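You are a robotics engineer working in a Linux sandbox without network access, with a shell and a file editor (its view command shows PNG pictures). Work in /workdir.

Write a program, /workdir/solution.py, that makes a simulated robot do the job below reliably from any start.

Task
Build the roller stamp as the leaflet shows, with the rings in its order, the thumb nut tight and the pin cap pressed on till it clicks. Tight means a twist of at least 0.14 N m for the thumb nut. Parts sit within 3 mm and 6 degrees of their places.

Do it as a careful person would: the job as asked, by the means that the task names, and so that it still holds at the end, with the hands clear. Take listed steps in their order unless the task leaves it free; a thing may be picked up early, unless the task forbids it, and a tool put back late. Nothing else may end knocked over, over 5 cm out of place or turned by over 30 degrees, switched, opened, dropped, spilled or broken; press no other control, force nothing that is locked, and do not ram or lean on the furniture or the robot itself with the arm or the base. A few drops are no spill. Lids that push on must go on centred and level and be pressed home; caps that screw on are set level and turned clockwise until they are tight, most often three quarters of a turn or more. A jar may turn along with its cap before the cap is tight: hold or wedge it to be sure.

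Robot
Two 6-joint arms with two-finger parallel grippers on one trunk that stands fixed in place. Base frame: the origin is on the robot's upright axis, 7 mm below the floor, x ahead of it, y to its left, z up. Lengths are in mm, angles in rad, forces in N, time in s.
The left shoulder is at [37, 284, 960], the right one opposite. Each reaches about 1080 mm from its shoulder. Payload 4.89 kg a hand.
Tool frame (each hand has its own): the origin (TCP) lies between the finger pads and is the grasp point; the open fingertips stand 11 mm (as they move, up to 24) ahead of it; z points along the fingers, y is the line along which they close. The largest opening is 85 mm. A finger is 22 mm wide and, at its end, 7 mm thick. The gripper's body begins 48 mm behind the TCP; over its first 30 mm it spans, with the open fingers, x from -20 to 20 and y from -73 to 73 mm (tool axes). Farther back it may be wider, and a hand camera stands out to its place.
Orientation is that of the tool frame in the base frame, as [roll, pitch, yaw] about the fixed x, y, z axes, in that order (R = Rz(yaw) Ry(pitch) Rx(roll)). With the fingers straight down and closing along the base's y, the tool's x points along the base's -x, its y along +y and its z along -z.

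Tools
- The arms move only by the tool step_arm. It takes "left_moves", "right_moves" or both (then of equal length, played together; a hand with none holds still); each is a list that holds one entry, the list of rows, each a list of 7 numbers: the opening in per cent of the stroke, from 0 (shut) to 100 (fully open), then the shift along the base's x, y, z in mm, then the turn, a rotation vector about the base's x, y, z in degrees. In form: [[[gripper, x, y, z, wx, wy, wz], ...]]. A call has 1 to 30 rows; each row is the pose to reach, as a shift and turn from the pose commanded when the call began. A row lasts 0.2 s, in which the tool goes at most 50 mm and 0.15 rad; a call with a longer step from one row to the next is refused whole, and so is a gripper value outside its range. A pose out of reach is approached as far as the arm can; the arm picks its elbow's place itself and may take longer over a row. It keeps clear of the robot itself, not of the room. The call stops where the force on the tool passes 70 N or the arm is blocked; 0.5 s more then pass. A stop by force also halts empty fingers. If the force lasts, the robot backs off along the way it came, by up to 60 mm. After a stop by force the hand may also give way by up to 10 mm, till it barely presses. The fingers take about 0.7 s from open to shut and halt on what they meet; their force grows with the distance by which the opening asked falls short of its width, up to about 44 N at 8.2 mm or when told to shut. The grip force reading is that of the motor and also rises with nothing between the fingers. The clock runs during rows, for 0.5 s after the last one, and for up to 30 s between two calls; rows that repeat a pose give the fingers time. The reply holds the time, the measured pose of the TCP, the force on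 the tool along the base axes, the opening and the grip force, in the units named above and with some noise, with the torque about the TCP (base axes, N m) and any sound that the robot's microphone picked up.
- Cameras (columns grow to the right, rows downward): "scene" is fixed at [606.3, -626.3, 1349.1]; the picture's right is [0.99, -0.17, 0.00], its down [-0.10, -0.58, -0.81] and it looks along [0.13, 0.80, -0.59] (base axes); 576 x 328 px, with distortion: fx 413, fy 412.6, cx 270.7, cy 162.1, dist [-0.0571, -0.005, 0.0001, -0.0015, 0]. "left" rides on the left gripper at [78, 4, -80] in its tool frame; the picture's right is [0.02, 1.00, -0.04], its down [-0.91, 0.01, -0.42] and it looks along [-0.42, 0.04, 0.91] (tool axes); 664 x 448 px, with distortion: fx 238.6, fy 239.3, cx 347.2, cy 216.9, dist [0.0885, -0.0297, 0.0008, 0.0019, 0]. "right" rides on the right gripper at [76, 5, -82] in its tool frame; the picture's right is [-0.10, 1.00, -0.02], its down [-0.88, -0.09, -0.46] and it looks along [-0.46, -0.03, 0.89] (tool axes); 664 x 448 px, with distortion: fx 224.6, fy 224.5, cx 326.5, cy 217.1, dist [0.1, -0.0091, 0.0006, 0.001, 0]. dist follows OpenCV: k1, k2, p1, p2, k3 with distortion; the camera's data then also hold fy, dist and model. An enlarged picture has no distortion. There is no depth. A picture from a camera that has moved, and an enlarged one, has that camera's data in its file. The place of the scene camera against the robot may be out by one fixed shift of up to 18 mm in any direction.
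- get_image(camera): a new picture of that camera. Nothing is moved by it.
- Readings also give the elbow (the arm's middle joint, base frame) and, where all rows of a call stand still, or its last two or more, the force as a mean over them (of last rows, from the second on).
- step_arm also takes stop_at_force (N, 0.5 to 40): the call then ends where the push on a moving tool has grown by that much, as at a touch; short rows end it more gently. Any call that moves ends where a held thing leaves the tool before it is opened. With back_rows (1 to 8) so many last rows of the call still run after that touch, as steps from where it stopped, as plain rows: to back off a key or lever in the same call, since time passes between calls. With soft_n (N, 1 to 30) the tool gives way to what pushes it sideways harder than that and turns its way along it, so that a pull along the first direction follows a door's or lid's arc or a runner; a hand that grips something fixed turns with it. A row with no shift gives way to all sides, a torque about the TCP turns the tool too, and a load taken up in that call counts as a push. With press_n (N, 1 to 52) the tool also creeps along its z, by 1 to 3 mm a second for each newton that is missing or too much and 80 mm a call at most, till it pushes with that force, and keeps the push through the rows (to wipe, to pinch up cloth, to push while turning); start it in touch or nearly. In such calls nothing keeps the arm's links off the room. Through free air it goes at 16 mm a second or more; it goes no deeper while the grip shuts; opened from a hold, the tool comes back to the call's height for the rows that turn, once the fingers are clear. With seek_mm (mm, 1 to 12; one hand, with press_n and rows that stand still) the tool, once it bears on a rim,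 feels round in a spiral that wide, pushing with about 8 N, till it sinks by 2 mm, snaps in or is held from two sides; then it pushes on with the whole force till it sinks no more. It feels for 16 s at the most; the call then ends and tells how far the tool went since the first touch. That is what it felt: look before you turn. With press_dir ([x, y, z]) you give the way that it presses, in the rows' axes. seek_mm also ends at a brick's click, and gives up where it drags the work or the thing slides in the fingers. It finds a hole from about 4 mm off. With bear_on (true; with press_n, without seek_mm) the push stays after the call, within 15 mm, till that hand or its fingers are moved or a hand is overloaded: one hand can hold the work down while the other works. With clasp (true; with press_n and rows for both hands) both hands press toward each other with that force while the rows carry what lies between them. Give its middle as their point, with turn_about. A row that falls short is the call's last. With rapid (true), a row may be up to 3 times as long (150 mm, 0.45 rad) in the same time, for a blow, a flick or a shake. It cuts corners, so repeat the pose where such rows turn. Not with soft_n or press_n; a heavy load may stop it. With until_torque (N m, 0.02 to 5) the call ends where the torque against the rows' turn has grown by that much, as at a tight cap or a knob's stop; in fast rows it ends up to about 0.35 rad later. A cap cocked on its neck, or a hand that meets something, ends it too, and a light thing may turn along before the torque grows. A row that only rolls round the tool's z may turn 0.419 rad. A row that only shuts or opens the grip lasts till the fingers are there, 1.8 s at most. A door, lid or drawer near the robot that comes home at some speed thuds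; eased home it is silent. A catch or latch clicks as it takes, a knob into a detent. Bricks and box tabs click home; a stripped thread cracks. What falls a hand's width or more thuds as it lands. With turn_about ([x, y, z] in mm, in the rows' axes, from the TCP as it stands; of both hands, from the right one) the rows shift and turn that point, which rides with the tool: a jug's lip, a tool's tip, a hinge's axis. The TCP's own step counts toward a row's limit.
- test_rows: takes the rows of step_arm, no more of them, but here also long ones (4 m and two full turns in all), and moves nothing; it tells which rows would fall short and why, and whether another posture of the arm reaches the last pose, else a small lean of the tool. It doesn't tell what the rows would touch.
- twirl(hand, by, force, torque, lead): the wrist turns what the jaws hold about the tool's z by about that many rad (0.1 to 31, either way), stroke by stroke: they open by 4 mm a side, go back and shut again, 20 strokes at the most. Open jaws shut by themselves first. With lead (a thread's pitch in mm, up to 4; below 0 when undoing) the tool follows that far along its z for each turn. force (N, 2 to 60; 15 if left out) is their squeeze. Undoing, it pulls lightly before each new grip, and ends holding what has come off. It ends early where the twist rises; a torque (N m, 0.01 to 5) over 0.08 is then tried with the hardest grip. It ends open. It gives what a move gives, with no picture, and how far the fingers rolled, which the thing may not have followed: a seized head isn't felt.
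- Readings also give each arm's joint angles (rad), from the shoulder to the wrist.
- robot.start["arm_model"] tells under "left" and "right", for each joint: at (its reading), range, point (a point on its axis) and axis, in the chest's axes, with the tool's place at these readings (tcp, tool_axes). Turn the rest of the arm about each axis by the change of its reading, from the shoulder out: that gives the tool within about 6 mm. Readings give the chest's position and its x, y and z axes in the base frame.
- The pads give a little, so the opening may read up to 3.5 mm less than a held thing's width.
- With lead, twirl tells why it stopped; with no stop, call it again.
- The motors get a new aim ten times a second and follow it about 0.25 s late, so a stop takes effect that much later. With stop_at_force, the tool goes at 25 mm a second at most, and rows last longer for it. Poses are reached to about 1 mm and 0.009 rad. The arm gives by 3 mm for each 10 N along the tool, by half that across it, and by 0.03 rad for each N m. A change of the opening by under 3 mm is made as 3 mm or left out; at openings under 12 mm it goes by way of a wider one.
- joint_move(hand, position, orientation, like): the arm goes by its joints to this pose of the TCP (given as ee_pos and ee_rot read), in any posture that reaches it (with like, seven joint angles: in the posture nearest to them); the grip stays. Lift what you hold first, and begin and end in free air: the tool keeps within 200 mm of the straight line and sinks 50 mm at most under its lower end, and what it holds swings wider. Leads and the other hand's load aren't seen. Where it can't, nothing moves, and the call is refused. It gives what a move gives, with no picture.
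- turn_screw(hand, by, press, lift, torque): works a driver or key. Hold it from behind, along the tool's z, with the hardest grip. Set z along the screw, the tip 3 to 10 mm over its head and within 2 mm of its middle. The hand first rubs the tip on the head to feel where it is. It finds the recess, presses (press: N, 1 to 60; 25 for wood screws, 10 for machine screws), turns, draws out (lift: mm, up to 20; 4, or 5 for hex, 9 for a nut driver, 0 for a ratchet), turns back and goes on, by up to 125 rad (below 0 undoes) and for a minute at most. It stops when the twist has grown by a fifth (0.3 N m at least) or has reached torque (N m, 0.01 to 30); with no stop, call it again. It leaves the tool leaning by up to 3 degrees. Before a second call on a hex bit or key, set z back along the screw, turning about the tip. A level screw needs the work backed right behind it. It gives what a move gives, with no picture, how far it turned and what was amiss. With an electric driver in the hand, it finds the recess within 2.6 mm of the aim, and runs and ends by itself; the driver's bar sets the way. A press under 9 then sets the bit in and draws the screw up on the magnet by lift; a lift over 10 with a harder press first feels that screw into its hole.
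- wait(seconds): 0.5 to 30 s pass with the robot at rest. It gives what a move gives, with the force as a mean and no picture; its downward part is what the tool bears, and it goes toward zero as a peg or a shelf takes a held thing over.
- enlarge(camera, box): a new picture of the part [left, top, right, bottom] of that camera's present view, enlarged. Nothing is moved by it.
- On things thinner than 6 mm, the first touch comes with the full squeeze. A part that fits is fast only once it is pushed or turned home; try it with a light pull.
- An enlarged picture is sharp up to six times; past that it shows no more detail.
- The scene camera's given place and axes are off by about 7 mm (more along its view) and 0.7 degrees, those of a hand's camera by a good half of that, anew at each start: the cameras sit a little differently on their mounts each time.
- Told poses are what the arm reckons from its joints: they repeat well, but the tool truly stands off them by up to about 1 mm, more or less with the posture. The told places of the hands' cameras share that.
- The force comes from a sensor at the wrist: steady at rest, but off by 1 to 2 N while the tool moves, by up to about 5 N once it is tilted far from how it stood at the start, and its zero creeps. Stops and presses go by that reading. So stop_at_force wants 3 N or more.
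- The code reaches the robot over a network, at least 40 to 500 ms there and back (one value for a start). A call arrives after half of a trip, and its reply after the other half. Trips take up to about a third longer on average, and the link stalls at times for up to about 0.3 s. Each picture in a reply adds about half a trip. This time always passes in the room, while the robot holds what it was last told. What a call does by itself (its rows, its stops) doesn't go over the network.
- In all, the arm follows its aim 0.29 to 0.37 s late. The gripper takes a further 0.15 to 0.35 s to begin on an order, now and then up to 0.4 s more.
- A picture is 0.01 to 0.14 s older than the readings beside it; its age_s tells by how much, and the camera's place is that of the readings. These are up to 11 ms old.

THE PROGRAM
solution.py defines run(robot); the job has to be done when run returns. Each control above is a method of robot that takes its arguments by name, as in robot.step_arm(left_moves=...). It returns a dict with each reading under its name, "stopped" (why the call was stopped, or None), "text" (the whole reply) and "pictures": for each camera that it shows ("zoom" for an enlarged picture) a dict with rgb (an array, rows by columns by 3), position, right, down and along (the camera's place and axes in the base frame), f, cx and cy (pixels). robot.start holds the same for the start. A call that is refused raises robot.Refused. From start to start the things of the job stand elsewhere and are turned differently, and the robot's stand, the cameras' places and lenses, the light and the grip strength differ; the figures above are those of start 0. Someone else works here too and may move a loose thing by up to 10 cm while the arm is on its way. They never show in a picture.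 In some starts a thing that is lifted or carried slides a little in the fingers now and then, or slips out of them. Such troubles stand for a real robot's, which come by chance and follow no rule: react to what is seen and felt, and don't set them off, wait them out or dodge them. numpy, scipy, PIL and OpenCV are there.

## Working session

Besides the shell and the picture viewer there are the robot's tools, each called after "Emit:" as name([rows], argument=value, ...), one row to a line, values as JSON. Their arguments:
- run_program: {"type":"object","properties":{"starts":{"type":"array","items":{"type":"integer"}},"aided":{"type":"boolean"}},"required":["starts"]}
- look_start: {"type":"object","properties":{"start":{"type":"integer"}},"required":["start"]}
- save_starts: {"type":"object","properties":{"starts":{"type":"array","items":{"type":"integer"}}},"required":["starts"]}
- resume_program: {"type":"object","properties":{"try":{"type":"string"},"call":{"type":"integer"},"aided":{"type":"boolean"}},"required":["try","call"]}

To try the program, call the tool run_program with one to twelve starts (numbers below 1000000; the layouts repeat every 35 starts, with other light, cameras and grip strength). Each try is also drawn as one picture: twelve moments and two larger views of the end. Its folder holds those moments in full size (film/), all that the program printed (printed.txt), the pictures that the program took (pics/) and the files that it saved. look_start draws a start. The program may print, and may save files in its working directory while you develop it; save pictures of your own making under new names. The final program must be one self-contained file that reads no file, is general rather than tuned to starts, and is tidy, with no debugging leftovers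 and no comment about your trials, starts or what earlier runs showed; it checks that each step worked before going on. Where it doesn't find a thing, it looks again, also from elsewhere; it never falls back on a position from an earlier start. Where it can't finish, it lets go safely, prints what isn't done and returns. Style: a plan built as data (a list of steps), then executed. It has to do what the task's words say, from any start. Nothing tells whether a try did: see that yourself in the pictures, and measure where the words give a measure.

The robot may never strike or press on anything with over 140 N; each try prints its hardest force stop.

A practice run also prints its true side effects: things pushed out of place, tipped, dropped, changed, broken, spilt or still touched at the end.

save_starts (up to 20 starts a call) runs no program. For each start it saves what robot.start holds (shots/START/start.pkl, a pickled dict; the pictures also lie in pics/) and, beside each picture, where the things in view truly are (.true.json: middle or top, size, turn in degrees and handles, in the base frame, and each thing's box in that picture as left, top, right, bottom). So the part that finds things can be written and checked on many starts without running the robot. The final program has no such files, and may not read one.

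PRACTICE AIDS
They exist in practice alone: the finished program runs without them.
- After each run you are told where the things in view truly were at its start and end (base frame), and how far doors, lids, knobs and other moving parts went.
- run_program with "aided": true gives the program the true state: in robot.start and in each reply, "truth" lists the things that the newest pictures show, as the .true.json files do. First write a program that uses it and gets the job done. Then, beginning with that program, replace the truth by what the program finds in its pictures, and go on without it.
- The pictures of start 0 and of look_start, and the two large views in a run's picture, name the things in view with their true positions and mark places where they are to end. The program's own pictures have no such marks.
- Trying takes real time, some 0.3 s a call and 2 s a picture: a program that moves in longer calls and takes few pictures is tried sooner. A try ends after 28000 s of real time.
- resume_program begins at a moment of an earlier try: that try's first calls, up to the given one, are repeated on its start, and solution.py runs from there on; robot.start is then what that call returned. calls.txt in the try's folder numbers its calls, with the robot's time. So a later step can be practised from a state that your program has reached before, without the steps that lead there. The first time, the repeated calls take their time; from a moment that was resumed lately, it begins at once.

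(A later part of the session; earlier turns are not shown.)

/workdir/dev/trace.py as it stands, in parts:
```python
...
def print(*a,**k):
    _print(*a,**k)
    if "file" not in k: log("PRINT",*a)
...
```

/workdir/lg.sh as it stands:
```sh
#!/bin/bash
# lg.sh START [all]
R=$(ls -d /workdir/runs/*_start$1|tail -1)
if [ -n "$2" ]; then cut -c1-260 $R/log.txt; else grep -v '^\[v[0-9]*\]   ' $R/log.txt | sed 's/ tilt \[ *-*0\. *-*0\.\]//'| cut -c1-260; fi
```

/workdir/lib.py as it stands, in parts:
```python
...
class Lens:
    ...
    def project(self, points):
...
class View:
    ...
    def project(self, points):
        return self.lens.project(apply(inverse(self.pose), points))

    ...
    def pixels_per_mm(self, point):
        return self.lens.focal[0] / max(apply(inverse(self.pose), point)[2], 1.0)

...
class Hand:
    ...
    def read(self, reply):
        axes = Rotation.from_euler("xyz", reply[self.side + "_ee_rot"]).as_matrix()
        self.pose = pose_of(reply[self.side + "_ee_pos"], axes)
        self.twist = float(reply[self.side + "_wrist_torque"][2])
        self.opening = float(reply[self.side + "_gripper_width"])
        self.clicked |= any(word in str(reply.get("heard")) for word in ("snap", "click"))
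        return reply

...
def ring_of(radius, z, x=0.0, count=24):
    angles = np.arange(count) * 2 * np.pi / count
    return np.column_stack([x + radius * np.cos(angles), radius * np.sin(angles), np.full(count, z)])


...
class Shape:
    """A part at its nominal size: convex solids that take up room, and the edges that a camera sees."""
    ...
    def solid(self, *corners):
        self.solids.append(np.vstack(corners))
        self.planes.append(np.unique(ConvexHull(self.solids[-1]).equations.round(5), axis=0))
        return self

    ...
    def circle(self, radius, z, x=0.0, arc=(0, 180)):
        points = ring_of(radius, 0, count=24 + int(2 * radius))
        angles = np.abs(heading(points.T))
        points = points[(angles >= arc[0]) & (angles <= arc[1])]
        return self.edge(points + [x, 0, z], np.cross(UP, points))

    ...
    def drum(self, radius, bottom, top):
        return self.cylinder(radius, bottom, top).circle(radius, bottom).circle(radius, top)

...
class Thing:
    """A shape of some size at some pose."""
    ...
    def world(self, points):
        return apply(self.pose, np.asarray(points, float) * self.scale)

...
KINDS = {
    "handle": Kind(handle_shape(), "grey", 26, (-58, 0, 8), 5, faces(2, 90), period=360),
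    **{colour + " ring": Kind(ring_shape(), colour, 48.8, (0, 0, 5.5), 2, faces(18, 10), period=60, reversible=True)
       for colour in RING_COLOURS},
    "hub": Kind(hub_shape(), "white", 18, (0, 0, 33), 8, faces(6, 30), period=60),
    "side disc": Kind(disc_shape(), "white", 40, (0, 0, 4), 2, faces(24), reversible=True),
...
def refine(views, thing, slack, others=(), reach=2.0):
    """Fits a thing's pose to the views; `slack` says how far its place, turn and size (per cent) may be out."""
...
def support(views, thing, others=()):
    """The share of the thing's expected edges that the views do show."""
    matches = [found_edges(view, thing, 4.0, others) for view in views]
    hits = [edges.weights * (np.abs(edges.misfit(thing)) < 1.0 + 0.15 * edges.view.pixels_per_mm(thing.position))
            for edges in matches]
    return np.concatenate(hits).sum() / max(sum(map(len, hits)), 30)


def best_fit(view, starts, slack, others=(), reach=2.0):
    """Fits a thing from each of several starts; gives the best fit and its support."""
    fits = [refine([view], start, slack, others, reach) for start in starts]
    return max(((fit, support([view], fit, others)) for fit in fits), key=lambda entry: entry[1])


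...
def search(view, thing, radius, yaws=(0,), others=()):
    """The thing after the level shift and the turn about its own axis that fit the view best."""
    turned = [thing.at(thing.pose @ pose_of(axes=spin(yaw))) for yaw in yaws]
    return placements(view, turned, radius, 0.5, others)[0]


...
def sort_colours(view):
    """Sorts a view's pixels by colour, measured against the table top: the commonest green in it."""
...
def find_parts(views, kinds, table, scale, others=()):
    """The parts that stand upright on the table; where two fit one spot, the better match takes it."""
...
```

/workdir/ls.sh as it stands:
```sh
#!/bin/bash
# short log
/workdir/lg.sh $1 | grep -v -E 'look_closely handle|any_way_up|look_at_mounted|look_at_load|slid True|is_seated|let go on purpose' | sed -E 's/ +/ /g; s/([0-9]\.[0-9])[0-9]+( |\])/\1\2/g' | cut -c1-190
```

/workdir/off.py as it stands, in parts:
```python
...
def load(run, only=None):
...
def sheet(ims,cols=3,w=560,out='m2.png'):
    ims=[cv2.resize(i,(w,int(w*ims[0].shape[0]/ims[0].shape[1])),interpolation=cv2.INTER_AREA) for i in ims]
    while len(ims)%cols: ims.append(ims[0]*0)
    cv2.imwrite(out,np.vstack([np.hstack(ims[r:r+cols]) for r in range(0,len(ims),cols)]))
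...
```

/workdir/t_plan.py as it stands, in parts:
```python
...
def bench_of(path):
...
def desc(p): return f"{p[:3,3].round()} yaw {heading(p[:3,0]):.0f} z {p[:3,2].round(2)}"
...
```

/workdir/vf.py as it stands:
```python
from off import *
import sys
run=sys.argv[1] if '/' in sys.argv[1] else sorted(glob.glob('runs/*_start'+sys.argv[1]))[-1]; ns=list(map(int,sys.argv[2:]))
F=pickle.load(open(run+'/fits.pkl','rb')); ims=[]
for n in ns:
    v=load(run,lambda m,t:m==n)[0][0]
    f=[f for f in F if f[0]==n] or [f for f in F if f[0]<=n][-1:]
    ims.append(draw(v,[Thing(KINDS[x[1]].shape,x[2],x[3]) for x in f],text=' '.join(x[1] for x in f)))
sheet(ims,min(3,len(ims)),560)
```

```bash
cd /workdir && ./ls.sh 13 | grep -v -E 'transfer .* None' | tac | awk '{if($2=="transfer"&&p==$1$2)next; p=$1$2; print}' | tac | grep -v -E 'look_closely.*sup (0.[89]|1.0)' | cut -c1-170 | sed -n '4,200p' | grep -v -E 'seated|transfer (red|blue|yellow|green)'
```

```text
[v14] ===== 2 lay the handle where both hands can work on it call 33 real 56
[v14] transfer handle ('left', '[887.8 48.7 767.2] yaw 161.7 tilt [ 9.4 -3.1]', '[ 675. -116.1 766.3 ] yaw 90.0 tilt [-0. -9.9]', 'w26 cost 23 awk 2.7 2.5')
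[v16] PRINT Setback in the step 'lay the handle where both hands can work on it': the left hand was stopped: stopped in row 11 (left hand): the held thing left the tool; 
[v22] transfer handle ('left', '[732.1 -68.2 770.0] yaw 112.4', '[ 675. -119.4 766.3] yaw 90.0 tilt [0. 0.]', 'w26 cost 14 awk 1.4 1.4')
[v23] PRINT Setback in the step 'lay the handle where both hands can work on it': the handle is no longer where it was.
[v29] transfer handle ('right', '[732.1 -68.5 770.6] yaw -67.6', '[ 675. -119.4 766.3] yaw -90.0 tilt [0. 0.]', 'w26 cost 14 awk 1.9 1.5')
[v32] ===== 3 tumble hub call 104 real 146
[v32] TUMBLE hub side
[v32] transfer hub ('left', '[854.5 -43.4 786.6] yaw 163.4 tilt [ 35.2 -10.5]', '[676.1 225. 770.2] yaw 180.0 tilt [-43.8 0. ]', 'w18 cost 31 awk 5.1 8.4')
[v34] ===== 4 put the hub on the axle call 120 real 185
[v41] inspect hub spot [645. 216. 761.4] score 0.7 middle [657.3 215.2 757.3] tilt 105.5 foot 742.3 TRUE [656. 217.] z [720.0, 787.0] yaw 73.0 tilt 105
[v41] transfer hub ('left', '[657.2 215.2 770.3] yaw 97.7', '[654.6 237.1 767.4] yaw -120.9 tilt [-0. 0.]', 'w48 cost 51 awk 1.5 1.3')
[v43] PRINT Setback in the step 'put the hub on the axle': the left hand was stopped: stopped in row 1 (left hand): the held thing left the tool; the commanded pose is no
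[v52] inspect hub spot [657. 222. 761.4] score 0.8 middle [659.9 223.8 758.1] tilt 103.1 foot 742.7 TRUE [661. 223.] z [720.0, 788.0] yaw 79.0 tilt 103
[v52] transfer hub ('left', '[678.5 223.1 769.5] yaw 177.1 tilt [-43.8 2.1]', '[644.8 226.6 779.4] yaw 170.9 tilt [45.6 -4.5]', 'w18 cost 29 awk 10.5 6.7')
[v53] look_closely hub [637.2 223.2 762.7 ] yaw 149.5 tilt [55.9 -1.0] up -0.2 sup 0.7 TRUE [661. 223.] z [720.0, 788.0] yaw 79.0 tilt 103
[v54] transfer hub ('left', '[657.9 225.5 791.0] yaw 172.7', '[675. -68.9 798.9] yaw 180.0 tilt [-1.4 -1.5]', 'w18 cost 6 awk 0.0 5.8')
[v61] ===== 5 put ring 1 on the hub call 219 real 345
[v68] ===== 6 put ring 2 on the hub call 248 real 383
[v73] DROP blue ring 1
[v82] inspect blue ring spot [ 684. -165. 761.4] score 0.8 middle [ 679.3 -164.3 764.9] tilt 0.2 foot 759.2 TRUE [ 680. -164.] z [756.0, 768.0] yaw 113.0 tilt 180
[v89] ===== 7 put ring 3 on the hub call 320 real 478
[v96] ===== 8 put ring 4 on the hub call 341 real 507
[v98] PRINT Setback in the step 'put ring 4 on the hub': the left hand was stopped: stopped in row 3 (left hand): the held thing left the tool; the commanded pose is now 
[v107] inspect green ring spot [879. 213. 755.4] score 0.9 middle [889.4 217.4 747.5] tilt 0.5 foot 741.6 TRUE [890. 217.] z [739.0, 750.0] yaw 61.0
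[v114] ===== 9 tumble side disc call 404 real 587
[v114] TUMBLE side disc side
[v114] transfer side disc ('right', '[ 750.6 -134.4 763.5] yaw 119.6 tilt [-21.6 38.1]', '[ 755.2 -131.7 776.7] yaw -30.0 tilt [-31.9 18.4]', 'w40 cost 25 awk 7.2 9.7')
[v116] ===== 10 put the side disc on the axle call 420 real 651
[v123] inspect side disc spot [ 735. -120. 767.4] score 0.8 middle [ 736.7 -119.2 762.2] tilt 89.2 foot 741.7 TRUE [ 737. -119.] z [732.0, 787.0] yaw -122.0 tilt 90
[v123] transfer side disc ('left', '[ 722.3 -110.0 783.9 ] yaw 147.6 tilt [ 24.2 -15.3]', '[781.1 -98.1 760.0] yaw -93.0 tilt [ -2.5 -49.9]', 'w40 cost 26 awk 4.3 9.8')
[v125] look_closely side disc [ 739.6 -119.7 761.7] yaw 61.1 tilt [-48.0 31.1] up -0.0 sup 0.0 TRUE [ 737. -119.] z [732.0, 787.0] yaw -122.0 tilt 90
[v125] PRINT Setback in the step 'put the side disc on the axle': the side disc is no longer where it was.
[v132] inspect side disc spot [ 735. -120. 767.4] score 0.8 middle [ 736.5 -119.8 762.8] tilt 89.3 foot 742.3 TRUE [ 737. -119.] z [732.0, 787.0] yaw -122.0 tilt 90
[v132] transfer side disc ('right', '[ 752.8 -130.2 779.6] yaw -32.4 tilt [-31.0 19.7]', '[ 773.0 -119.3 762.6] yaw 119.4 tilt [-21.3 37.8]', 'w40 cost 29 awk 9.4 7.6')
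[v134] transfer side disc ('right', '[ 765.2 -104.9 765.7] yaw -165.9', '[674.5 -68.6 822.6] yaw -120.0 tilt [ 3.7 -1.0]', 'w40 cost 1 awk 0.0 1.3')
[v141] ===== 11 tumble thumb nut call 510 real 783
[v141] TUMBLE thumb nut side
[v141] transfer thumb nut ('left', '[648.5 120.9 764.8] yaw -179.9 tilt [36.8 0.0]', '[670.9 135. 766.5] yaw 180.0 tilt [-43.8 0. ]', 'w25 cost 20 awk 5.3 8.2')
[v143] TUMBLE thumb nut down
[v143] transfer thumb nut ('left', '[635.1 134.7 771.2 ] yaw -179.8 tilt [36.8 0.1]', '[668.5 149.7 763.3] yaw -120.1 tilt [-22.2 -38.3]', 'w25 cost 29 awk 5.3 7.2')
[v144] look_closely thumb nut [644.9 138.2 752.7] yaw -171.3 tilt [57.2 0.7] up -0.0 sup 0.7 TRUE [651. 138.] z [734.0, 771.0] yaw 90.0 tilt 90
[v145] ===== 12 set the thumb nut on the thread call 539 real 872
[v152] inspect thumb nut spot [660. 132. 749.4] score 0.7 middle [660.1 135.9 747.3] tilt 178.9 foot 740.0 TRUE [660. 135.] z [740.0, 755.0] yaw 125.0 tilt 179
[v152] transfer thumb nut ('left', '[651.7 144.8 765.9] yaw 133.7 tilt [ 25.4 -26.6]', '[670.1 171.0 764.4] yaw -149.4 tilt [-38.2 -22.6]', 'w25 cost 20 awk 5.7 7.0')
[v154] transfer thumb nut ('left', '[639.1 152.4 767.3] yaw -149.7 tilt [31.7 18.6 ]', '[670.6 171.1 764.7] yaw -149.9 tilt [-37.1 -21.5]', 'w25 cost 24 awk 5.9 6.5')
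[v156] transfer thumb nut ('left', '[659.7 165.2 769.0] yaw 165.2', '[675.9 -70. 841.1] yaw 150.0 tilt [-2.0 -0.4]', 'w25 cost 1 awk 0.1 0.4')
[v161] DROP thumb nut 0
[v170] inspect thumb nut spot [705. -93. 755.4] score 0.7 middle [707.9 -89.2 749.5] tilt 158.4 foot 738.1 TRUE [708. -90.] z [737.0, 764.0] yaw 90.0 tilt 159
[v170] transfer thumb nut ('right', '[715.3 -92.6 764.4] yaw 155.2 tilt [-33.4 15.4]', '[ 753.5 -124.3 765.6] yaw 130.9 tilt [-24.1 27.8]', 'w25 cost 109 awk 52.1 6.3')
[v171] PRINT Setback in the step 'set the thumb nut on the thread': something is in the way of taking the thumb nut.
[v180] inspect thumb nut spot [708. -90. 749.4] score 0.8 middle [707.5 -89.0 747.2] tilt 160.0 foot 736.1 TRUE [708. -91.] z [737.0, 764.0] yaw 90.0 tilt 159
[v180] transfer thumb nut ('right', '[709.8 -89.8 763.6] yaw 159.3 tilt [-9.3 3.5]', '[ 750.1 -119.6 766.8] yaw 179.8 tilt [-9.9 0.0]', 'w25 cost 89 awk 36.4 1.5')
[v182] look_closely thumb nut [711.1 -91.2 754.8] yaw 54.8 tilt [-15.8 9.1] up -0.9 sup 0.0 TRUE [708. -91.] z [737.0, 764.0] yaw 90.0 tilt 159
[v182] PRINT Setback in the step 'set the thumb nut on the thread': the thumb nut is no longer where it was.
[v191] inspect thumb nut spot [708. -90. 749.4] score 0.7 middle [707.7 -89.2 749.0] tilt 159.4 foot 737.9 TRUE [708. -91.] z [737.0, 764.0] yaw 91.0 tilt 159
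[v191] transfer thumb nut ('right', '[710.2 -89.8 765.5 ] yaw -15.7 tilt [-9.5 2.6]', '[ 750.2 -119.6 767. ] yaw -29.9 tilt [-8.6 4.9]', 'w25 cost 92 awk 37.3 4.0')
[v192] PRINT Setback in the step 'set the thumb nut on the thread': something is in the way of taking the thumb nut.
[v201] inspect thumb nut spot [705. -93. 755.4] score 0.7 middle [708.0 -89.3 749.4] tilt 159.7 foot 738.3 TRUE [708. -91.] z [737.0, 764.0] yaw 91.0 tilt 159
[v201] transfer thumb nut ('right', '[715.3 -93.2 764.3] yaw -27.4 tilt [-32.7 16.9]', '[ 753.3 -124.7 765.4] yaw -52.7 tilt [-22.3 29.3]', 'w25 cost 89 awk 29.7 7.8')
[v203] look_closely thumb nut [710.2 -92.0 756.7] yaw 167.8 tilt [-18.7 11.0] up -0.9 sup 0.7 TRUE [708. -91.] z [737.0, 764.0] yaw 91.0 tilt 159
[v203] transfer thumb nut ('left', '[ 744.4 -115.2 766.0] yaw 141.1 tilt [ 7.7 -6.2]', '[766.8 -98.3 762.3] yaw -118.2 tilt [-19.6 -44.7 ]', 'w25 cost 21 awk 1.9 9.9')
[v204] look_closely thumb nut [ 746.5 -116.7 753.1] yaw 142.1 tilt [-0.5 0.9] up -1.0 sup 0.7 TRUE [ 746. -117.] z [739.0, 753.0] yaw 71.0 tilt 180
[v205] look_closely thumb nut [ 746.5 -116.7 753.1] yaw 142.1 tilt [-0.5 0.9] up -1.0 sup 0.0 TRUE [ 746. -117.] z [739.0, 753.0] yaw 71.0 tilt 180
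[v205] PRINT Setback in the step 'set the thumb nut on the thread': the thumb nut is no longer where it was.
[v214] inspect thumb nut spot [ 744. -117. 749.4] score 0.7 middle [ 747.4 -118.2 743.8] tilt 178.4 foot 736.4 TRUE [ 746. -117.] z [739.0, 753.0] yaw 71.0 tilt 180
[v214] transfer thumb nut ('right', '[ 744.7 -130.1 762.3] yaw -103.1 tilt [ 8.3 35.8]', '[ 755.3 -129.9 765.1] yaw 119.1 tilt [-20.9 37.6]', 'w25 cost 22 awk 6.5 7.1')
[v216] transfer thumb nut ('right', '[ 746.6 -113.4 773.8] yaw -151.3', '[ 742.9 -120. 771.8] yaw -90.0 tilt [-0. -0.]', 'w13 cost 74 awk 1.6 1.5')
[v218] transfer thumb nut ('right', '[ 728.4 -119.3 768.5] yaw 179.7 tilt [28.6 -0.1]', '[ 742.7 -132.2 761.5 ] yaw 59.3 tilt [25.3 42.6]', 'w25 cost 86 awk 64.7 10.2')
[v220] transfer thumb nut ('right', '[ 749.8 -119.3 767.6] yaw -166.1', '[673.5 -68.7 841.0] yaw -165.0 tilt [-0.1 -0.7]', 'w25 cost 0 awk 0.0 0.2')
[v227] ===== 13 put the ink roller on the pin call 863 real 1538
[v227] transfer ink roller ('left', '[794.2 183.9 792.0] yaw 179.4', '[671.3 -30.5 802.1 ] yaw 90.0 tilt [0. 0.]', 'w24 cost 14 awk 0.1 13.7')
[v232] DROP ink roller 1
[v241] inspect ink roller spot [672. -36. 821.4] score 0.7 middle [674.3 -40.6 828.2] tilt 26.7 foot 802.3 TRUE [674. -42.] z [796.0, 858.0] yaw 64.0 tilt 27
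[v241] transfer ink roller ('left', '[675.0 -45.2 854.2] yaw 106.4', '[668.0 48.0 790.1] yaw 165.0 tilt [ 23.6 -10.3]', 'w24 cost 18 awk 0.9 3.4')
[v243] transfer ink roller ('left', '[674.8 45.1 792.5] yaw 163.3', '[669.6 -30.4 800.8] yaw 90.0 tilt [3.6 0.7]', 'w24 cost 15 awk 0.1 14.4')
[v250] ===== 14 tumble pin cap call 953 real 1706
[v250] TUMBLE pin cap side
[v250] transfer pin cap ('left', '[710.3 196.6 766.6] yaw 179.7 tilt [36.8 -0.2]', '[702.0 210. 763.7] yaw -180.0 tilt [-43.8 0. ]', 'w15 cost 21 awk 5.1 8.3')
[v252] TUMBLE pin cap down
[v252] transfer pin cap ('left', '[665.9 209.5 769.1] yaw 179.9 tilt [36.8 -0.0]', '[675.0 189.5 763.7] yaw 90.1 tilt [-0.0 43.9]', 'w15 cost 28 awk 5.1 7.4')
[v254] ===== 15 set the pin cap on the pin call 984 real 1803
[v261] inspect pin cap spot [675. 207. 749.4] score 0.7 middle [675.1 207.5 746.1] tilt 176.6 foot 738.7 TRUE [675. 207.] z [739.0, 753.0] yaw 26.0 tilt 180
[v261] transfer pin cap ('left', '[658.5 207.8 766.0] yaw 179.1 tilt [36.8 -0.5]', '[672.6 208.8 763.7] yaw 176.7 tilt [-43.7 2.5]', 'w15 cost 19 awk 5.1 7.6')
[v262] look_closely pin cap [673.4 207.7 754.2 ] yaw 0.5 tilt [ 0.6 -0.2] up -1.0 sup 0.7 TRUE [675. 207.] z [739.0, 753.0] yaw 26.0 tilt 180
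[v263] look_closely pin cap [665.3 206.9 755.4] yaw 0.6 tilt [-0.8 -0.3] up -1.0 sup 0.6 TRUE [675. 207.] z [739.0, 753.0] yaw 26.0 tilt 180
[v263] PRINT Setback in the step 'set the pin cap on the pin': the fingers did not close on the pin cap.
[v270] inspect pin cap spot [675. 207. 749.4] score 0.7 middle [676.6 207.4 746.4] tilt 177.0 foot 739.0 TRUE [675. 207.] z [739.0, 753.0] yaw 26.0 tilt 180
[v270] transfer pin cap ('left', '[662.3 199.3 765.9] yaw -150.4 tilt [32.0 18.1]', '[671.7 209.3 764.2] yaw 178.1 tilt [-42.4 1.5]', 'w15 cost 19 awk 5.8 7.1')
[v271] look_closely pin cap [674.2 206.0 754.8 ] yaw -28.9 tilt [ 0.4 -0.2] up -1.0 sup 0.7 TRUE [675. 207.] z [739.0, 753.0] yaw 26.0 tilt 180
[v272] look_closely pin cap [669.2 202.7 755.2] yaw -29.0 tilt [-0.6 -0.6] up -1.0 sup 0.6 TRUE [675. 207.] z [739.0, 753.0] yaw 26.0 tilt 180
[v272] PRINT Setback in the step 'set the pin cap on the pin': the fingers did not close on the pin cap.
[v279] inspect pin cap spot [678. 210. 749.4] score 0.6 middle [677.3 208.2 747.0] tilt 179.2 foot 739.8 TRUE [677. 208.] z [739.0, 753.0] yaw 25.0 tilt 180
[v279] transfer pin cap ('left', '[669.5 222.9 766.8] yaw 118.1 tilt [ 17.3 -32.4]', '[672.4 209.8 763.8] yaw 179.5 tilt [-43.5 0.4]', 'w15 cost 20 awk 6.3 7.5')
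[v280] look_closely pin cap [676.4 210.2 754.6] yaw 0.7 tilt [ 0.2 -0.3 ] up -1.0 sup 0.7 TRUE [677. 208.] z [739.0, 753.0] yaw 25.0 tilt 180
[v281] look_closely pin cap [672.2 216.2 755.3] yaw 0.7 tilt [-0.5 0.5] up -1.0 sup 0.6 TRUE [677. 208.] z [739.0, 753.0] yaw 25.0 tilt 180
[v281] PRINT Setback in the step 'set the pin cap on the pin': the fingers did not close on the pin cap.
[v288] inspect pin cap spot [678. 207. 749.4] score 0.7 middle [677.4 207.9 746.1] tilt 176.6 foot 738.6 TRUE [677. 208.] z [739.0, 753.0] yaw 25.0 tilt 180
[v288] transfer pin cap ('left', '[669.2 193.8 765.5] yaw -120.0 tilt [18.4 31.8]', '[671.4 209.3 764.3] yaw 178.2 tilt [-42.0 1.4]', 'w15 cost 20 awk 6.6 7.0')
[v289] look_closely pin cap [676.0 205.9 754.4] yaw 2.1 tilt [0.1 0.0] up -1.0 sup 0.7 TRUE [677. 208.] z [739.0, 753.0] yaw 25.0 tilt 180
[v290] look_closely pin cap [672.9 199.5 754.8] yaw 2.1 tilt [-0.1 -0.9] up -1.0 sup 0.6 TRUE [677. 208.] z [739.0, 753.0] yaw 25.0 tilt 180
[v290] PRINT Setback in the step 'set the pin cap on the pin': the fingers did not close on the pin cap.
[v297] inspect pin cap spot [678. 210. 749.4] score 0.6 middle [679.7 209.2 745.3] tilt 176.3 foot 737.8 TRUE [679. 209.] z [739.0, 753.0] yaw 26.0 tilt 180
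[v297] transfer pin cap ('left', '[687.5 194.0 765.6] yaw -62.9 tilt [-16.7 32.7]', '[674.1 210.6 763. ] yaw -178.1 tilt [-45.8 -1.3]', 'w15 cost 23 awk 7.8 8.3')
[v298] look_closely pin cap [678.8 208.9 753.2] yaw -3.0 tilt [-0.3 0.8] up -1.0 sup 0.7 TRUE [679. 209.] z [739.0, 753.0] yaw 26.0 tilt 180
[v299] look_closely pin cap [679.4 208.3 753.3 ] yaw -4.4 tilt [-1.5 2.4] up -1.0 sup 0.7 TRUE [679. 209.] z [739.0, 753.0] yaw 26.0 tilt 180
[v299] transfer pin cap ('left', '[636.0 209.8 769.0] yaw -177.9 tilt [36.8 1.3]', '[655.3 192.2 763.7] yaw 120.3 tilt [-22.1 37.9]', 'w15 cost 23 awk 5.2 7.0')
[v301] PRINT Setback in the step 'set the pin cap on the pin': the left hand was stopped: stopped in row 18 (left hand): the held thing left the tool; the commanded pose 
[v310] inspect pin cap spot [696. 222. 749.4] score 0.4 middle [694.0 224.5 751.1] tilt 18.6 foot 741.8 TRUE [695. 222.] z [738.0, 756.0] yaw -51.0 tilt 90
[v311] inspect pin cap spot [672. -21. 743.4] score 0.0 middle [672. -21. 743.4] tilt 0.0 foot 736.2 TRUE [695. 222.] z [738.0, 756.0] yaw -51.0 tilt 90
[v312] inspect pin cap spot [657. -36. 755.4] score 0.3 middle [652.8 -39.0 756.7 ] tilt 59.9 foot 746.4 TRUE [695. 222.] z [738.0, 756.0] yaw -51.0 tilt 90
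[v313] inspect pin cap spot [ 672. -111. 767.4] score 0.5 middle [ 666.6 -114.8 771.7] tilt 63.2 foot 761.6 TRUE [695. 222.] z [738.0, 756.0] yaw -51.0 tilt 90
[v313] transfer pin cap ('left', '[ 666.6 -110.8 794.0] yaw 89.8', '[ 743.5 -103.9 760.2] yaw -120.0 tilt [-24.1 -45.0]', 'w15 cost 38 awk 14.9 10.5')
[v314] look_closely pin cap [ 667.2 -129.5 770.2] yaw -0.5 tilt [-0.2 51.6] up 0.4 sup 0.3 TRUE [695. 222.] z [738.0, 756.0] yaw -51.0 tilt 90
[v314] PRINT Setback in the step 'set the pin cap on the pin': the pin cap is no longer where it was.
[v323] inspect pin cap spot [696. 222. 749.4] score 0.6 middle [696.2 222.6 747.0] tilt 90.6 foot 739.3 TRUE [695. 222.] z [738.0, 756.0] yaw -51.0 tilt 90
[v323] transfer pin cap ('left', '[682.6 211.8 767.6 ] yaw -141.5 tilt [28.8 22.9]', '[696.7 220.3 763.6] yaw 109.0 tilt [-14.3 41.9 ]', 'w15 cost 24 awk 6.0 7.1')
[v325] transfer pin cap ('left', '[693.1 236.4 767.1] yaw 138.4', '[691.5 241.1 766.6] yaw 165.0 tilt [ 6.5 -6.4]', 'w15 cost 13 awk 0.7 1.4')
[v327] transfer pin cap ('left', '[690.6 240.1 767. ] yaw 164.0', '[688.4 238.7 766.6] yaw 165.0 tilt [-6.7 6.7]', 'w15 cost 12 awk 0.2 1.4')
[v329] transfer pin cap ('left', '[690.0 240.2 767.4] yaw 164.0', '[691.4 241.2 766.6] yaw 165.0 tilt [ 6.8 -6.5 ]', 'w15 cost 12 awk 0.2 1.4')
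[v331] transfer pin cap ('left', '[689.8 239.9 767.9] yaw 164.0', '[688.4 238.8 766.6] yaw 165.0 tilt [-6.6 6.3]', 'w15 cost 12 awk 0.2 1.3')
[v333] PRINT Setback in the step 'set the pin cap on the pin': there is no way to bring the pin cap to its seat.
[v333] transfer pin cap ('left', '[689.6 239.9 767.2] yaw 164.1', '[691.2 241.1 766.6] yaw 165.0 tilt [ 7.4 -6.3]', 'w15 cost 12 awk 0.2 1.5')
[v335] transfer pin cap ('left', '[690.4 240.4 768.1 ] yaw 164.2', '[688.6 238.9 766.6] yaw 165.0 tilt [-7.2 6.0]', 'w15 cost 12 awk 0.2 1.4')
[v337] transfer pin cap ('left', '[690.0 239.6 767.3] yaw 164.1', '[691.3 241.1 766.6] yaw 165.0 tilt [ 7.3 -6.1]', 'w15 cost 12 awk 0.2 1.5')
[v339] transfer pin cap ('left', '[690.2 240.1 767.9 ] yaw 164.3', '[688.7 238.9 766.6] yaw 165.0 tilt [-7.3 6.0]', 'w15 cost 12 awk 0.2 1.4')
[v340] look_closely pin cap [695.2 238.1 740.7] yaw -90.4 tilt [-1.0 0.7 ] sup 0.7 TRUE [695. 238.] z [739.0, 753.0] yaw -151.0
[v341] transfer pin cap ('left', '[690.0 239.7 767.5] yaw 164.5', '[691.2 241.1 766.6] yaw 165.0 tilt [ 7.3 -6.1]', 'w15 cost 12 awk 0.2 1.5')
[v343] PRINT Setback in the step 'set the pin cap on the pin': there is no way to bring the pin cap to its seat.
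[v343] PRINT Not done: set the pin cap on the pin; press the pin cap on till it clicks; take the hands away.
```

```bash
cd /workdir && python vf.py 13 23 125 182 205 261 262 263 310 323
```

```text
(no output)
```

View /workdir/m2.png

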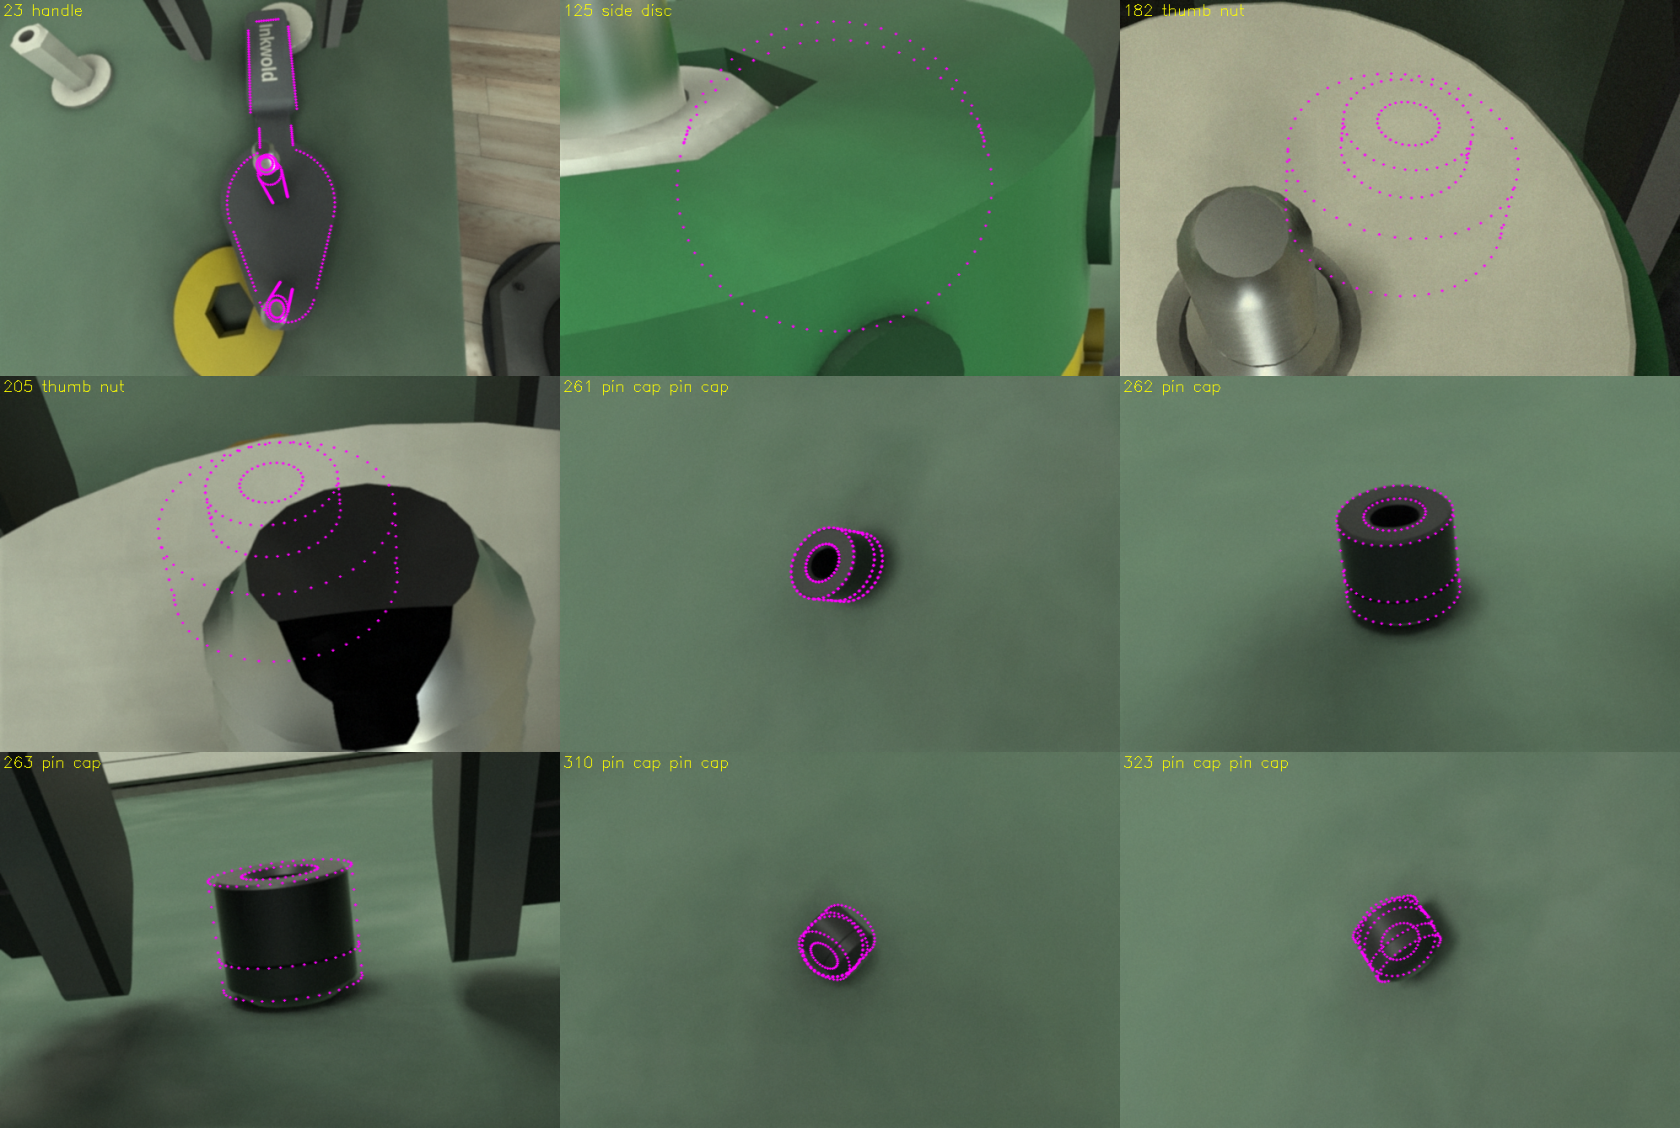

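```bash
cd /workdir && cat t_dims.py | head -40; cat > t_x.py <<'E'
from off import *
ims=[]
run='runs/025_start13'
F=pickle.load(open(run+'/fits.pkl','rb'))
for n in [262,263,272,254,301,325,252,327,154]:
    v=load(run,lambda m,t:m==n)[0][0]; f=[f for f in F if f[0]==n][-1]; t=Thing(KINDS[f[1]].shape,f[2],f[3])
    u=v.project(t.middle); r=int(v.pixels_per_mm(t.middle)*t.size*1.6)
    im=cv2.getRectSubPix(v.raw[...,::-1].copy(),(r,r),(float(u[0]),float(u[1])))[::-1,::-1]
    ims.append(cv2.resize((255*(im/255)**0.55).astype(np.uint8),(420,420),interpolation=cv2.INTER_CUBIC))
sheet(ims,3,420)
E
python t_x.py
```

```text
from off import *
from t_cal import cal
from scipy.spatial import cKDTree
import sys
def fitdims(kind,keys,vs,ts,perview,reach=(8,6,4,3,2.5,2.5),others=(),shared=False,prior=1.0):
    D=dict(lib.DIMS)
    for rc in reach:
        sh=make_shapes(D)[kind]; ts=[replace(t,shape=sh) for t in ts]
        ms=[found_edges(v,t,rc,others) for v,t in zip(vs,ts)]
        J=[[] for _ in vs]
        for k in keys:
            s2=make_shapes({**D,k:D[k]+1e-4})[kind]
            for i,(v,t,e) in enumerate(zip(vs,ts,ms)):
                p=s2.edges(t.local(v.eye))[0]; J[i].append(np.clip((p[cKDTree(p).query(e.points)[1]]-e.points)/1e-4,-3,3))
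        J=[np.array(j) for j in J]; n=len(keys); pv=np.array(perview,float)
        def res(x):
            out=[]; res.ts=[]
            for i,(t,e) in enumerate(zip(ts,ms)):
                c=x[n+3+6*i:n+9+6*i]*pv+np.array([x[n],x[n+1],0,0,0,x[n+2]])
                t2=replace(t,pose=nudged(t.pose,c)); res.ts.append(t2)
                out.append(softened(replace(e,points=e.points+np.tensordot(x[:n],J[i],1)).misfit(t2),rc/4)*e.weights)
            return np.concatenate(out+[x[n+3:]*prior,x[:n+3]*.01])
        x=least_squares(res,np.zeros(n+3+6*len(vs)),max_nfev=15).x; res(x); fin=res.ts
        ts=[replace(t,pose=nudged(t.pose,[x[n],x[n+1],0,0,0,x[n+2]])) for t in ts] if shared else res.ts
        for k,d in zip(keys,x): D[k]+=d
    print(kind,{k:round(float(D[k]),2) for k in keys})
    sh=make_shapes(D)[kind]
    return [replace(t,shape=sh) for t in fin]
if __name__=='__main__':
  lib.DIMS.update(ring_hex=19.0,ring_h=11); lib.SHAPES=make_shapes(lib.DIMS)
  for run in sys.argv[1:]:
    views,hands,T=load(run)
    for s,h in hands.items():
        vs=[v for v in views if v.hand is h and v.tag.startswith('cal')]
        ring=true_thing(T[0],vs[0].tag[4:])
        ts=[refine([v],search(v,ring,14,range(0,60,10)),[20,20,20,2,2,30]) for v in vs]
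        ts=fitdims('ring',['ring_hex','ring_h'],vs,ts,[10]*6)
        ring=replace(ring,shape=ts[0].shape); print(T[0][vs[0].tag[4:]]['yaw']%60,[round(float(heading(t.pose[:3,0])%60),2) for t in ts])
        cal(vs,ring,False)
```

View /workdir/m2.png

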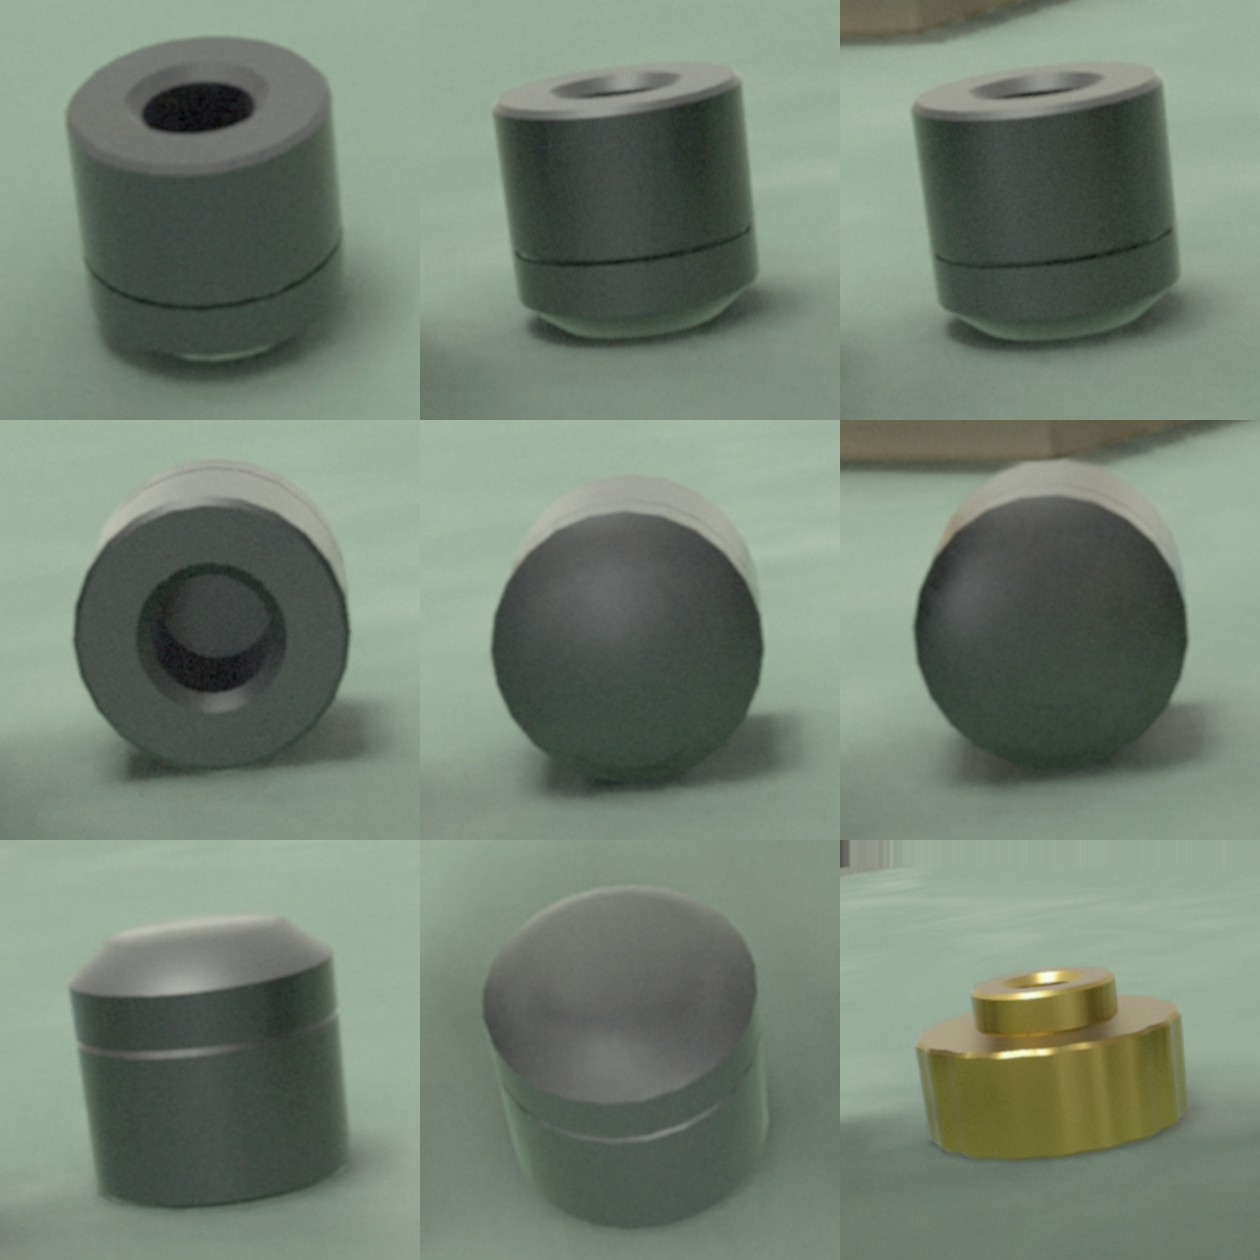

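```bash
cd /workdir && cat > t_x.py <<'E'
from off import *
run='runs/025_start13'
F=pickle.load(open(run+'/fits.pkl','rb'))
pairs=[(262,263),(271,272),(280,281),(289,290),(298,299),(251,252),(326,327),(253,254),(300,301),(324,325)]
D=[]
for p in pairs:
    V=load(run,lambda m,t:m in p)[0]; f=[f for f in F if f[0]==p[0]][-1]; D.append((V,Thing(KINDS[f[1]].shape,f[2],f[3])))
def shape(r=7.5,foot=0.4,top=11.3,groove=8.3,hole=3.2,hz=0.4,cs=0):
    s=Shape().drum(r,foot,top).circle(r,groove).solid(ring_of(r,top),ring_of(4.8,14)).circle(hole,hz)
    return s.circle(cs,0) if cs else s
def ev(show=False,**k):
    s=shape(**k); out=[]
    for V,t in D:
        t=refine(V,replace(t,shape=s),(3,3,3,4,4,0),reach=1.0)
        v=V[1]; u,sh=best_fit(v,[t,search(v,t,8)],(3,3,3,4,4,5))
        out.append((support(V,t),sh,np.linalg.norm(u.middle-t.middle),min(u.tilt,abs(u.tilt-90),180-u.tilt)))
    print(k,np.mean(out,0).round(3).tolist(),np.max(out,0)[2:]); 
    if show: print(np.array(out).T)
ev(True,foot=0,top=11.7,hole=4,hz=0)
ev(True)
for k in [dict(r=7.4),dict(top=11.1),dict(top=11.5),dict(groove=8.5),dict(groove=8.1),dict(foot=0.2,hz=0.3),dict(foot=0.6,hz=0.7),dict(cs=4.1),dict(hole=4.1,hz=0)]: ev(**k)
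E
python t_x.py
```

```text
{'foot': 0, 'top': 11.7, 'hole': 4, 'hz': 0} [0.787, 0.784, 3.582, 2.714] [8.56 9.19]
[[0.68 0.75 0.71 0.71 0.78 0.84 0.85 0.85 0.87 0.82]
 [0.63 0.68 0.61 0.67 0.78 0.93 0.88 0.91 0.84 0.9 ]
 [8.56 7.6  8.21 4.8  1.33 1.6  0.8  1.37 0.66 0.87]
 [0.89 0.94 1.05 1.27 2.91 1.6  0.52 9.19 0.33 8.45]]
{} [0.755, 0.7, 4.273, 3.663] [8.67 8.94]
[[0.67 0.71 0.68 0.7  0.69 0.75 0.78 0.92 0.82 0.82]
 [0.58 0.61 0.67 0.54 0.7  0.54 0.85 0.77 0.85 0.89]
 [4.11 8.5  6.78 8.67 4.6  3.94 1.48 0.71 3.08 0.86]
 [0.17 3.1  1.33 0.81 4.34 5.08 1.89 2.71 8.94 8.25]]
{'r': 7.4} [0.729, 0.756, 4.361, 4.047] [8.27 9.12]
{'top': 11.1} [0.741, 0.724, 4.518, 4.009] [9.15 8.79]
{'top': 11.5} [0.778, 0.711, 4.117, 2.534] [8.84 8.32]
{'groove': 8.5} [0.763, 0.747, 3.791, 3.798] [7.62 8.89]
{'groove': 8.1} [0.727, 0.716, 4.101, 4.012] [7.45 8.92]
{'foot': 0.2, 'hz': 0.3} [0.787, 0.735, 3.671, 3.559] [8.13 8.93]
{'foot': 0.6, 'hz': 0.7} [0.724, 0.707, 5.103, 3.518] [10.55  8.25]
{'cs': 4.1} [0.734, 0.688, 4.325, 3.185] [8.79 8.94]
{'hole': 4.1, 'hz': 0} [0.761, 0.701, 4.774, 3.246] [9.61 8.94]
```

```bash
cd /workdir && cat >> t_x.py <<'E'
E
python - <<'E'
import re
s=open('/workdir/t_x.py').read()
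s=s[:s.index('ev(True,foot=0')]
s=s.replace("v=V[1]; u,sh=best_fit(v,[t,search(v,t,8)],(3,3,3,4,4,5))","v=V[1]; t0=best_fit(V[0],[t],(3,3,3,4,4,5))[0]; u=max([refine(V,x,(3,3,3,4,4,5)) for x in (t0,search(v,t0,8))],key=lambda x:support(V,x)); sh=support([v],u)")
s+='''ev(True,foot=0,top=11.7,hole=4,hz=0)
ev(True,foot=0.2,hz=0.2,top=11.5,groove=8.4)
ev(True,foot=0.2,hz=0.2,top=11.6,groove=8.5,hole=3.3)
'''
open('/workdir/t_x.py','w').write(s)
E
python t_x.py
```

```text
{'foot': 0, 'top': 11.7, 'hole': 4, 'hz': 0} [0.787, 0.794, 0.159, 0.577] [0.9  1.75]
[[0.68 0.75 0.71 0.71 0.78 0.84 0.85 0.85 0.87 0.82]
 [0.7  0.75 0.71 0.76 0.81 0.82 0.89 0.88 0.8  0.82]
 [0.02 0.12 0.02 0.9  0.01 0.01 0.44 0.02 0.04 0.01]
 [0.59 0.17 0.38 1.75 1.62 0.15 0.4  0.21 0.23 0.28]]
{'foot': 0.2, 'hz': 0.2, 'top': 11.5, 'groove': 8.4} [0.796, 0.779, 0.436, 1.426] [1.35 3.46]
[[0.72 0.76 0.71 0.74 0.81 0.79 0.84 0.91 0.86 0.82]
 [0.69 0.77 0.69 0.71 0.78 0.8  0.88 0.87 0.8  0.81]
 [0.62 1.35 0.16 0.98 0.22 0.81 0.01 0.11 0.05 0.04]
 [2.04 1.84 1.79 1.7  3.46 0.03 0.85 0.51 0.78 1.25]]
{'foot': 0.2, 'hz': 0.2, 'top': 11.6, 'groove': 8.5, 'hole': 3.3} [0.797, 0.751, 0.261, 1.253] [0.54 2.43]
[[0.69 0.75 0.7  0.74 0.81 0.83 0.84 0.92 0.87 0.82]
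 [0.71 0.57 0.68 0.71 0.71 0.79 0.88 0.86 0.77 0.82]
 [0.53 0.45 0.54 0.23 0.54 0.03 0.01 0.19 0.05 0.04]
 [2.24 2.43 1.7  1.66 1.53 0.18 0.75 0.26 0.71 1.06]]
```

```bash
cd /workdir && cat > t_x.py <<'E'
from t_plan import *
for run,first,st in [('runs/025_start13',17,2),('runs/025_start13',24,2),('runs/025_start13',7,1),('runs/025_start13',35,4),('runs/025_start8',7,1),('runs/025_start8',20,4),('runs/025_start8',124,10),('runs/025_start13',255,15),('runs/023_start1',7,1),('runs/023_start5',7,1),('runs/022_start24',7,1),('runs/022_start33',7,1)]:
    b=bench_of(f'{run}/state_{st}.pkl'); V=[sort_colours(v) for v in load(run,lambda n,t:first<=n<first+6)[0]]
    f=find_parts(V,{'handle':b.kinds['handle']},b.table,b.scale)
    if not f: print(run,first,'not found'); continue
    h=f['handle']; g=refine(V,h,(5,5,10,5,5,5),reach=4.0)
    print(run,first,desc(h.pose),round(support(V,h),2),'->',round(support(V,g),2),'tilt %.1f'%g.tilt,(g.world([(-110,0,0),(0,27,0),(0,-27,0),(50,0,0)])[:,2]-b.table))
E
python t_x.py
```

```text
runs/025_start13 17 [710. -13. 743.] yaw 112 z [0. 0. 1.] 0.53 -> 0.57 tilt 2.1 [1.43 5.05 5.59 7.09]
runs/025_start13 24 [710. -14. 744.] yaw 112 z [0. 0. 1.] 0.56 -> 0.6 tilt 2.8 [1.18 5.46 6.65 8.27]
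runs/025_start13 7 [835.  66. 740.] yaw 162 z [0. 0. 1.] 0.71 -> 0.74 tilt 0.9 [-0.53  1.08  0.53  1.41]
runs/025_start13 35 [675. -69. 740.] yaw 90 z [0. 0. 1.] 0.75 -> 0.75 tilt 0.1 [0.12 0.4  0.38 0.51]
runs/025_start8 7 [856. -18. 742.] yaw -93 z [0. 0. 1.] 0.82 -> 0.82 tilt 0.2 [1.13 1.57 1.48 1.71]
runs/025_start8 20 [ 660. -121.  741.] yaw 100 z [0. 0. 1.] 0.75 -> 0.75 tilt 0.5 [1.92 1.24 1.02 0.76]
runs/025_start8 124 [ 661. -120.  741.] yaw 99 z [0. 0. 1.] 0.75 -> 0.75 tilt 0.4 [0.85 0.59 0.25 0.22]
runs/025_start13 255 [672. -70. 740.] yaw 90 z [0. 0. 1.] 0.68 -> 0.69 tilt 0.2 [-0.07  0.31  0.22  0.41]
runs/023_start1 7 [922.  57. 749.] yaw -1 z [0. 0. 1.] 0.76 -> 0.77 tilt 0.6 [-0.44  0.78  0.83  1.36]
runs/023_start5 7 [ 772. -128.  736.] yaw -51 z [0. 0. 1.] 0.7 -> 0.72 tilt 0.7 [-0.79  0.28  0.52  0.94]
runs/022_start24 7 [732. -29. 742.] yaw 168 z [0. 0. 1.] 0.8 -> 0.8 tilt 0.2 [0.9  1.26 1.05 1.27]
runs/022_start33 7 [742. -13. 742.] yaw 106 z [0. 0. 1.] 0.65 -> 0.66 tilt 0.5 [0.46 0.83 1.17 1.25]
```

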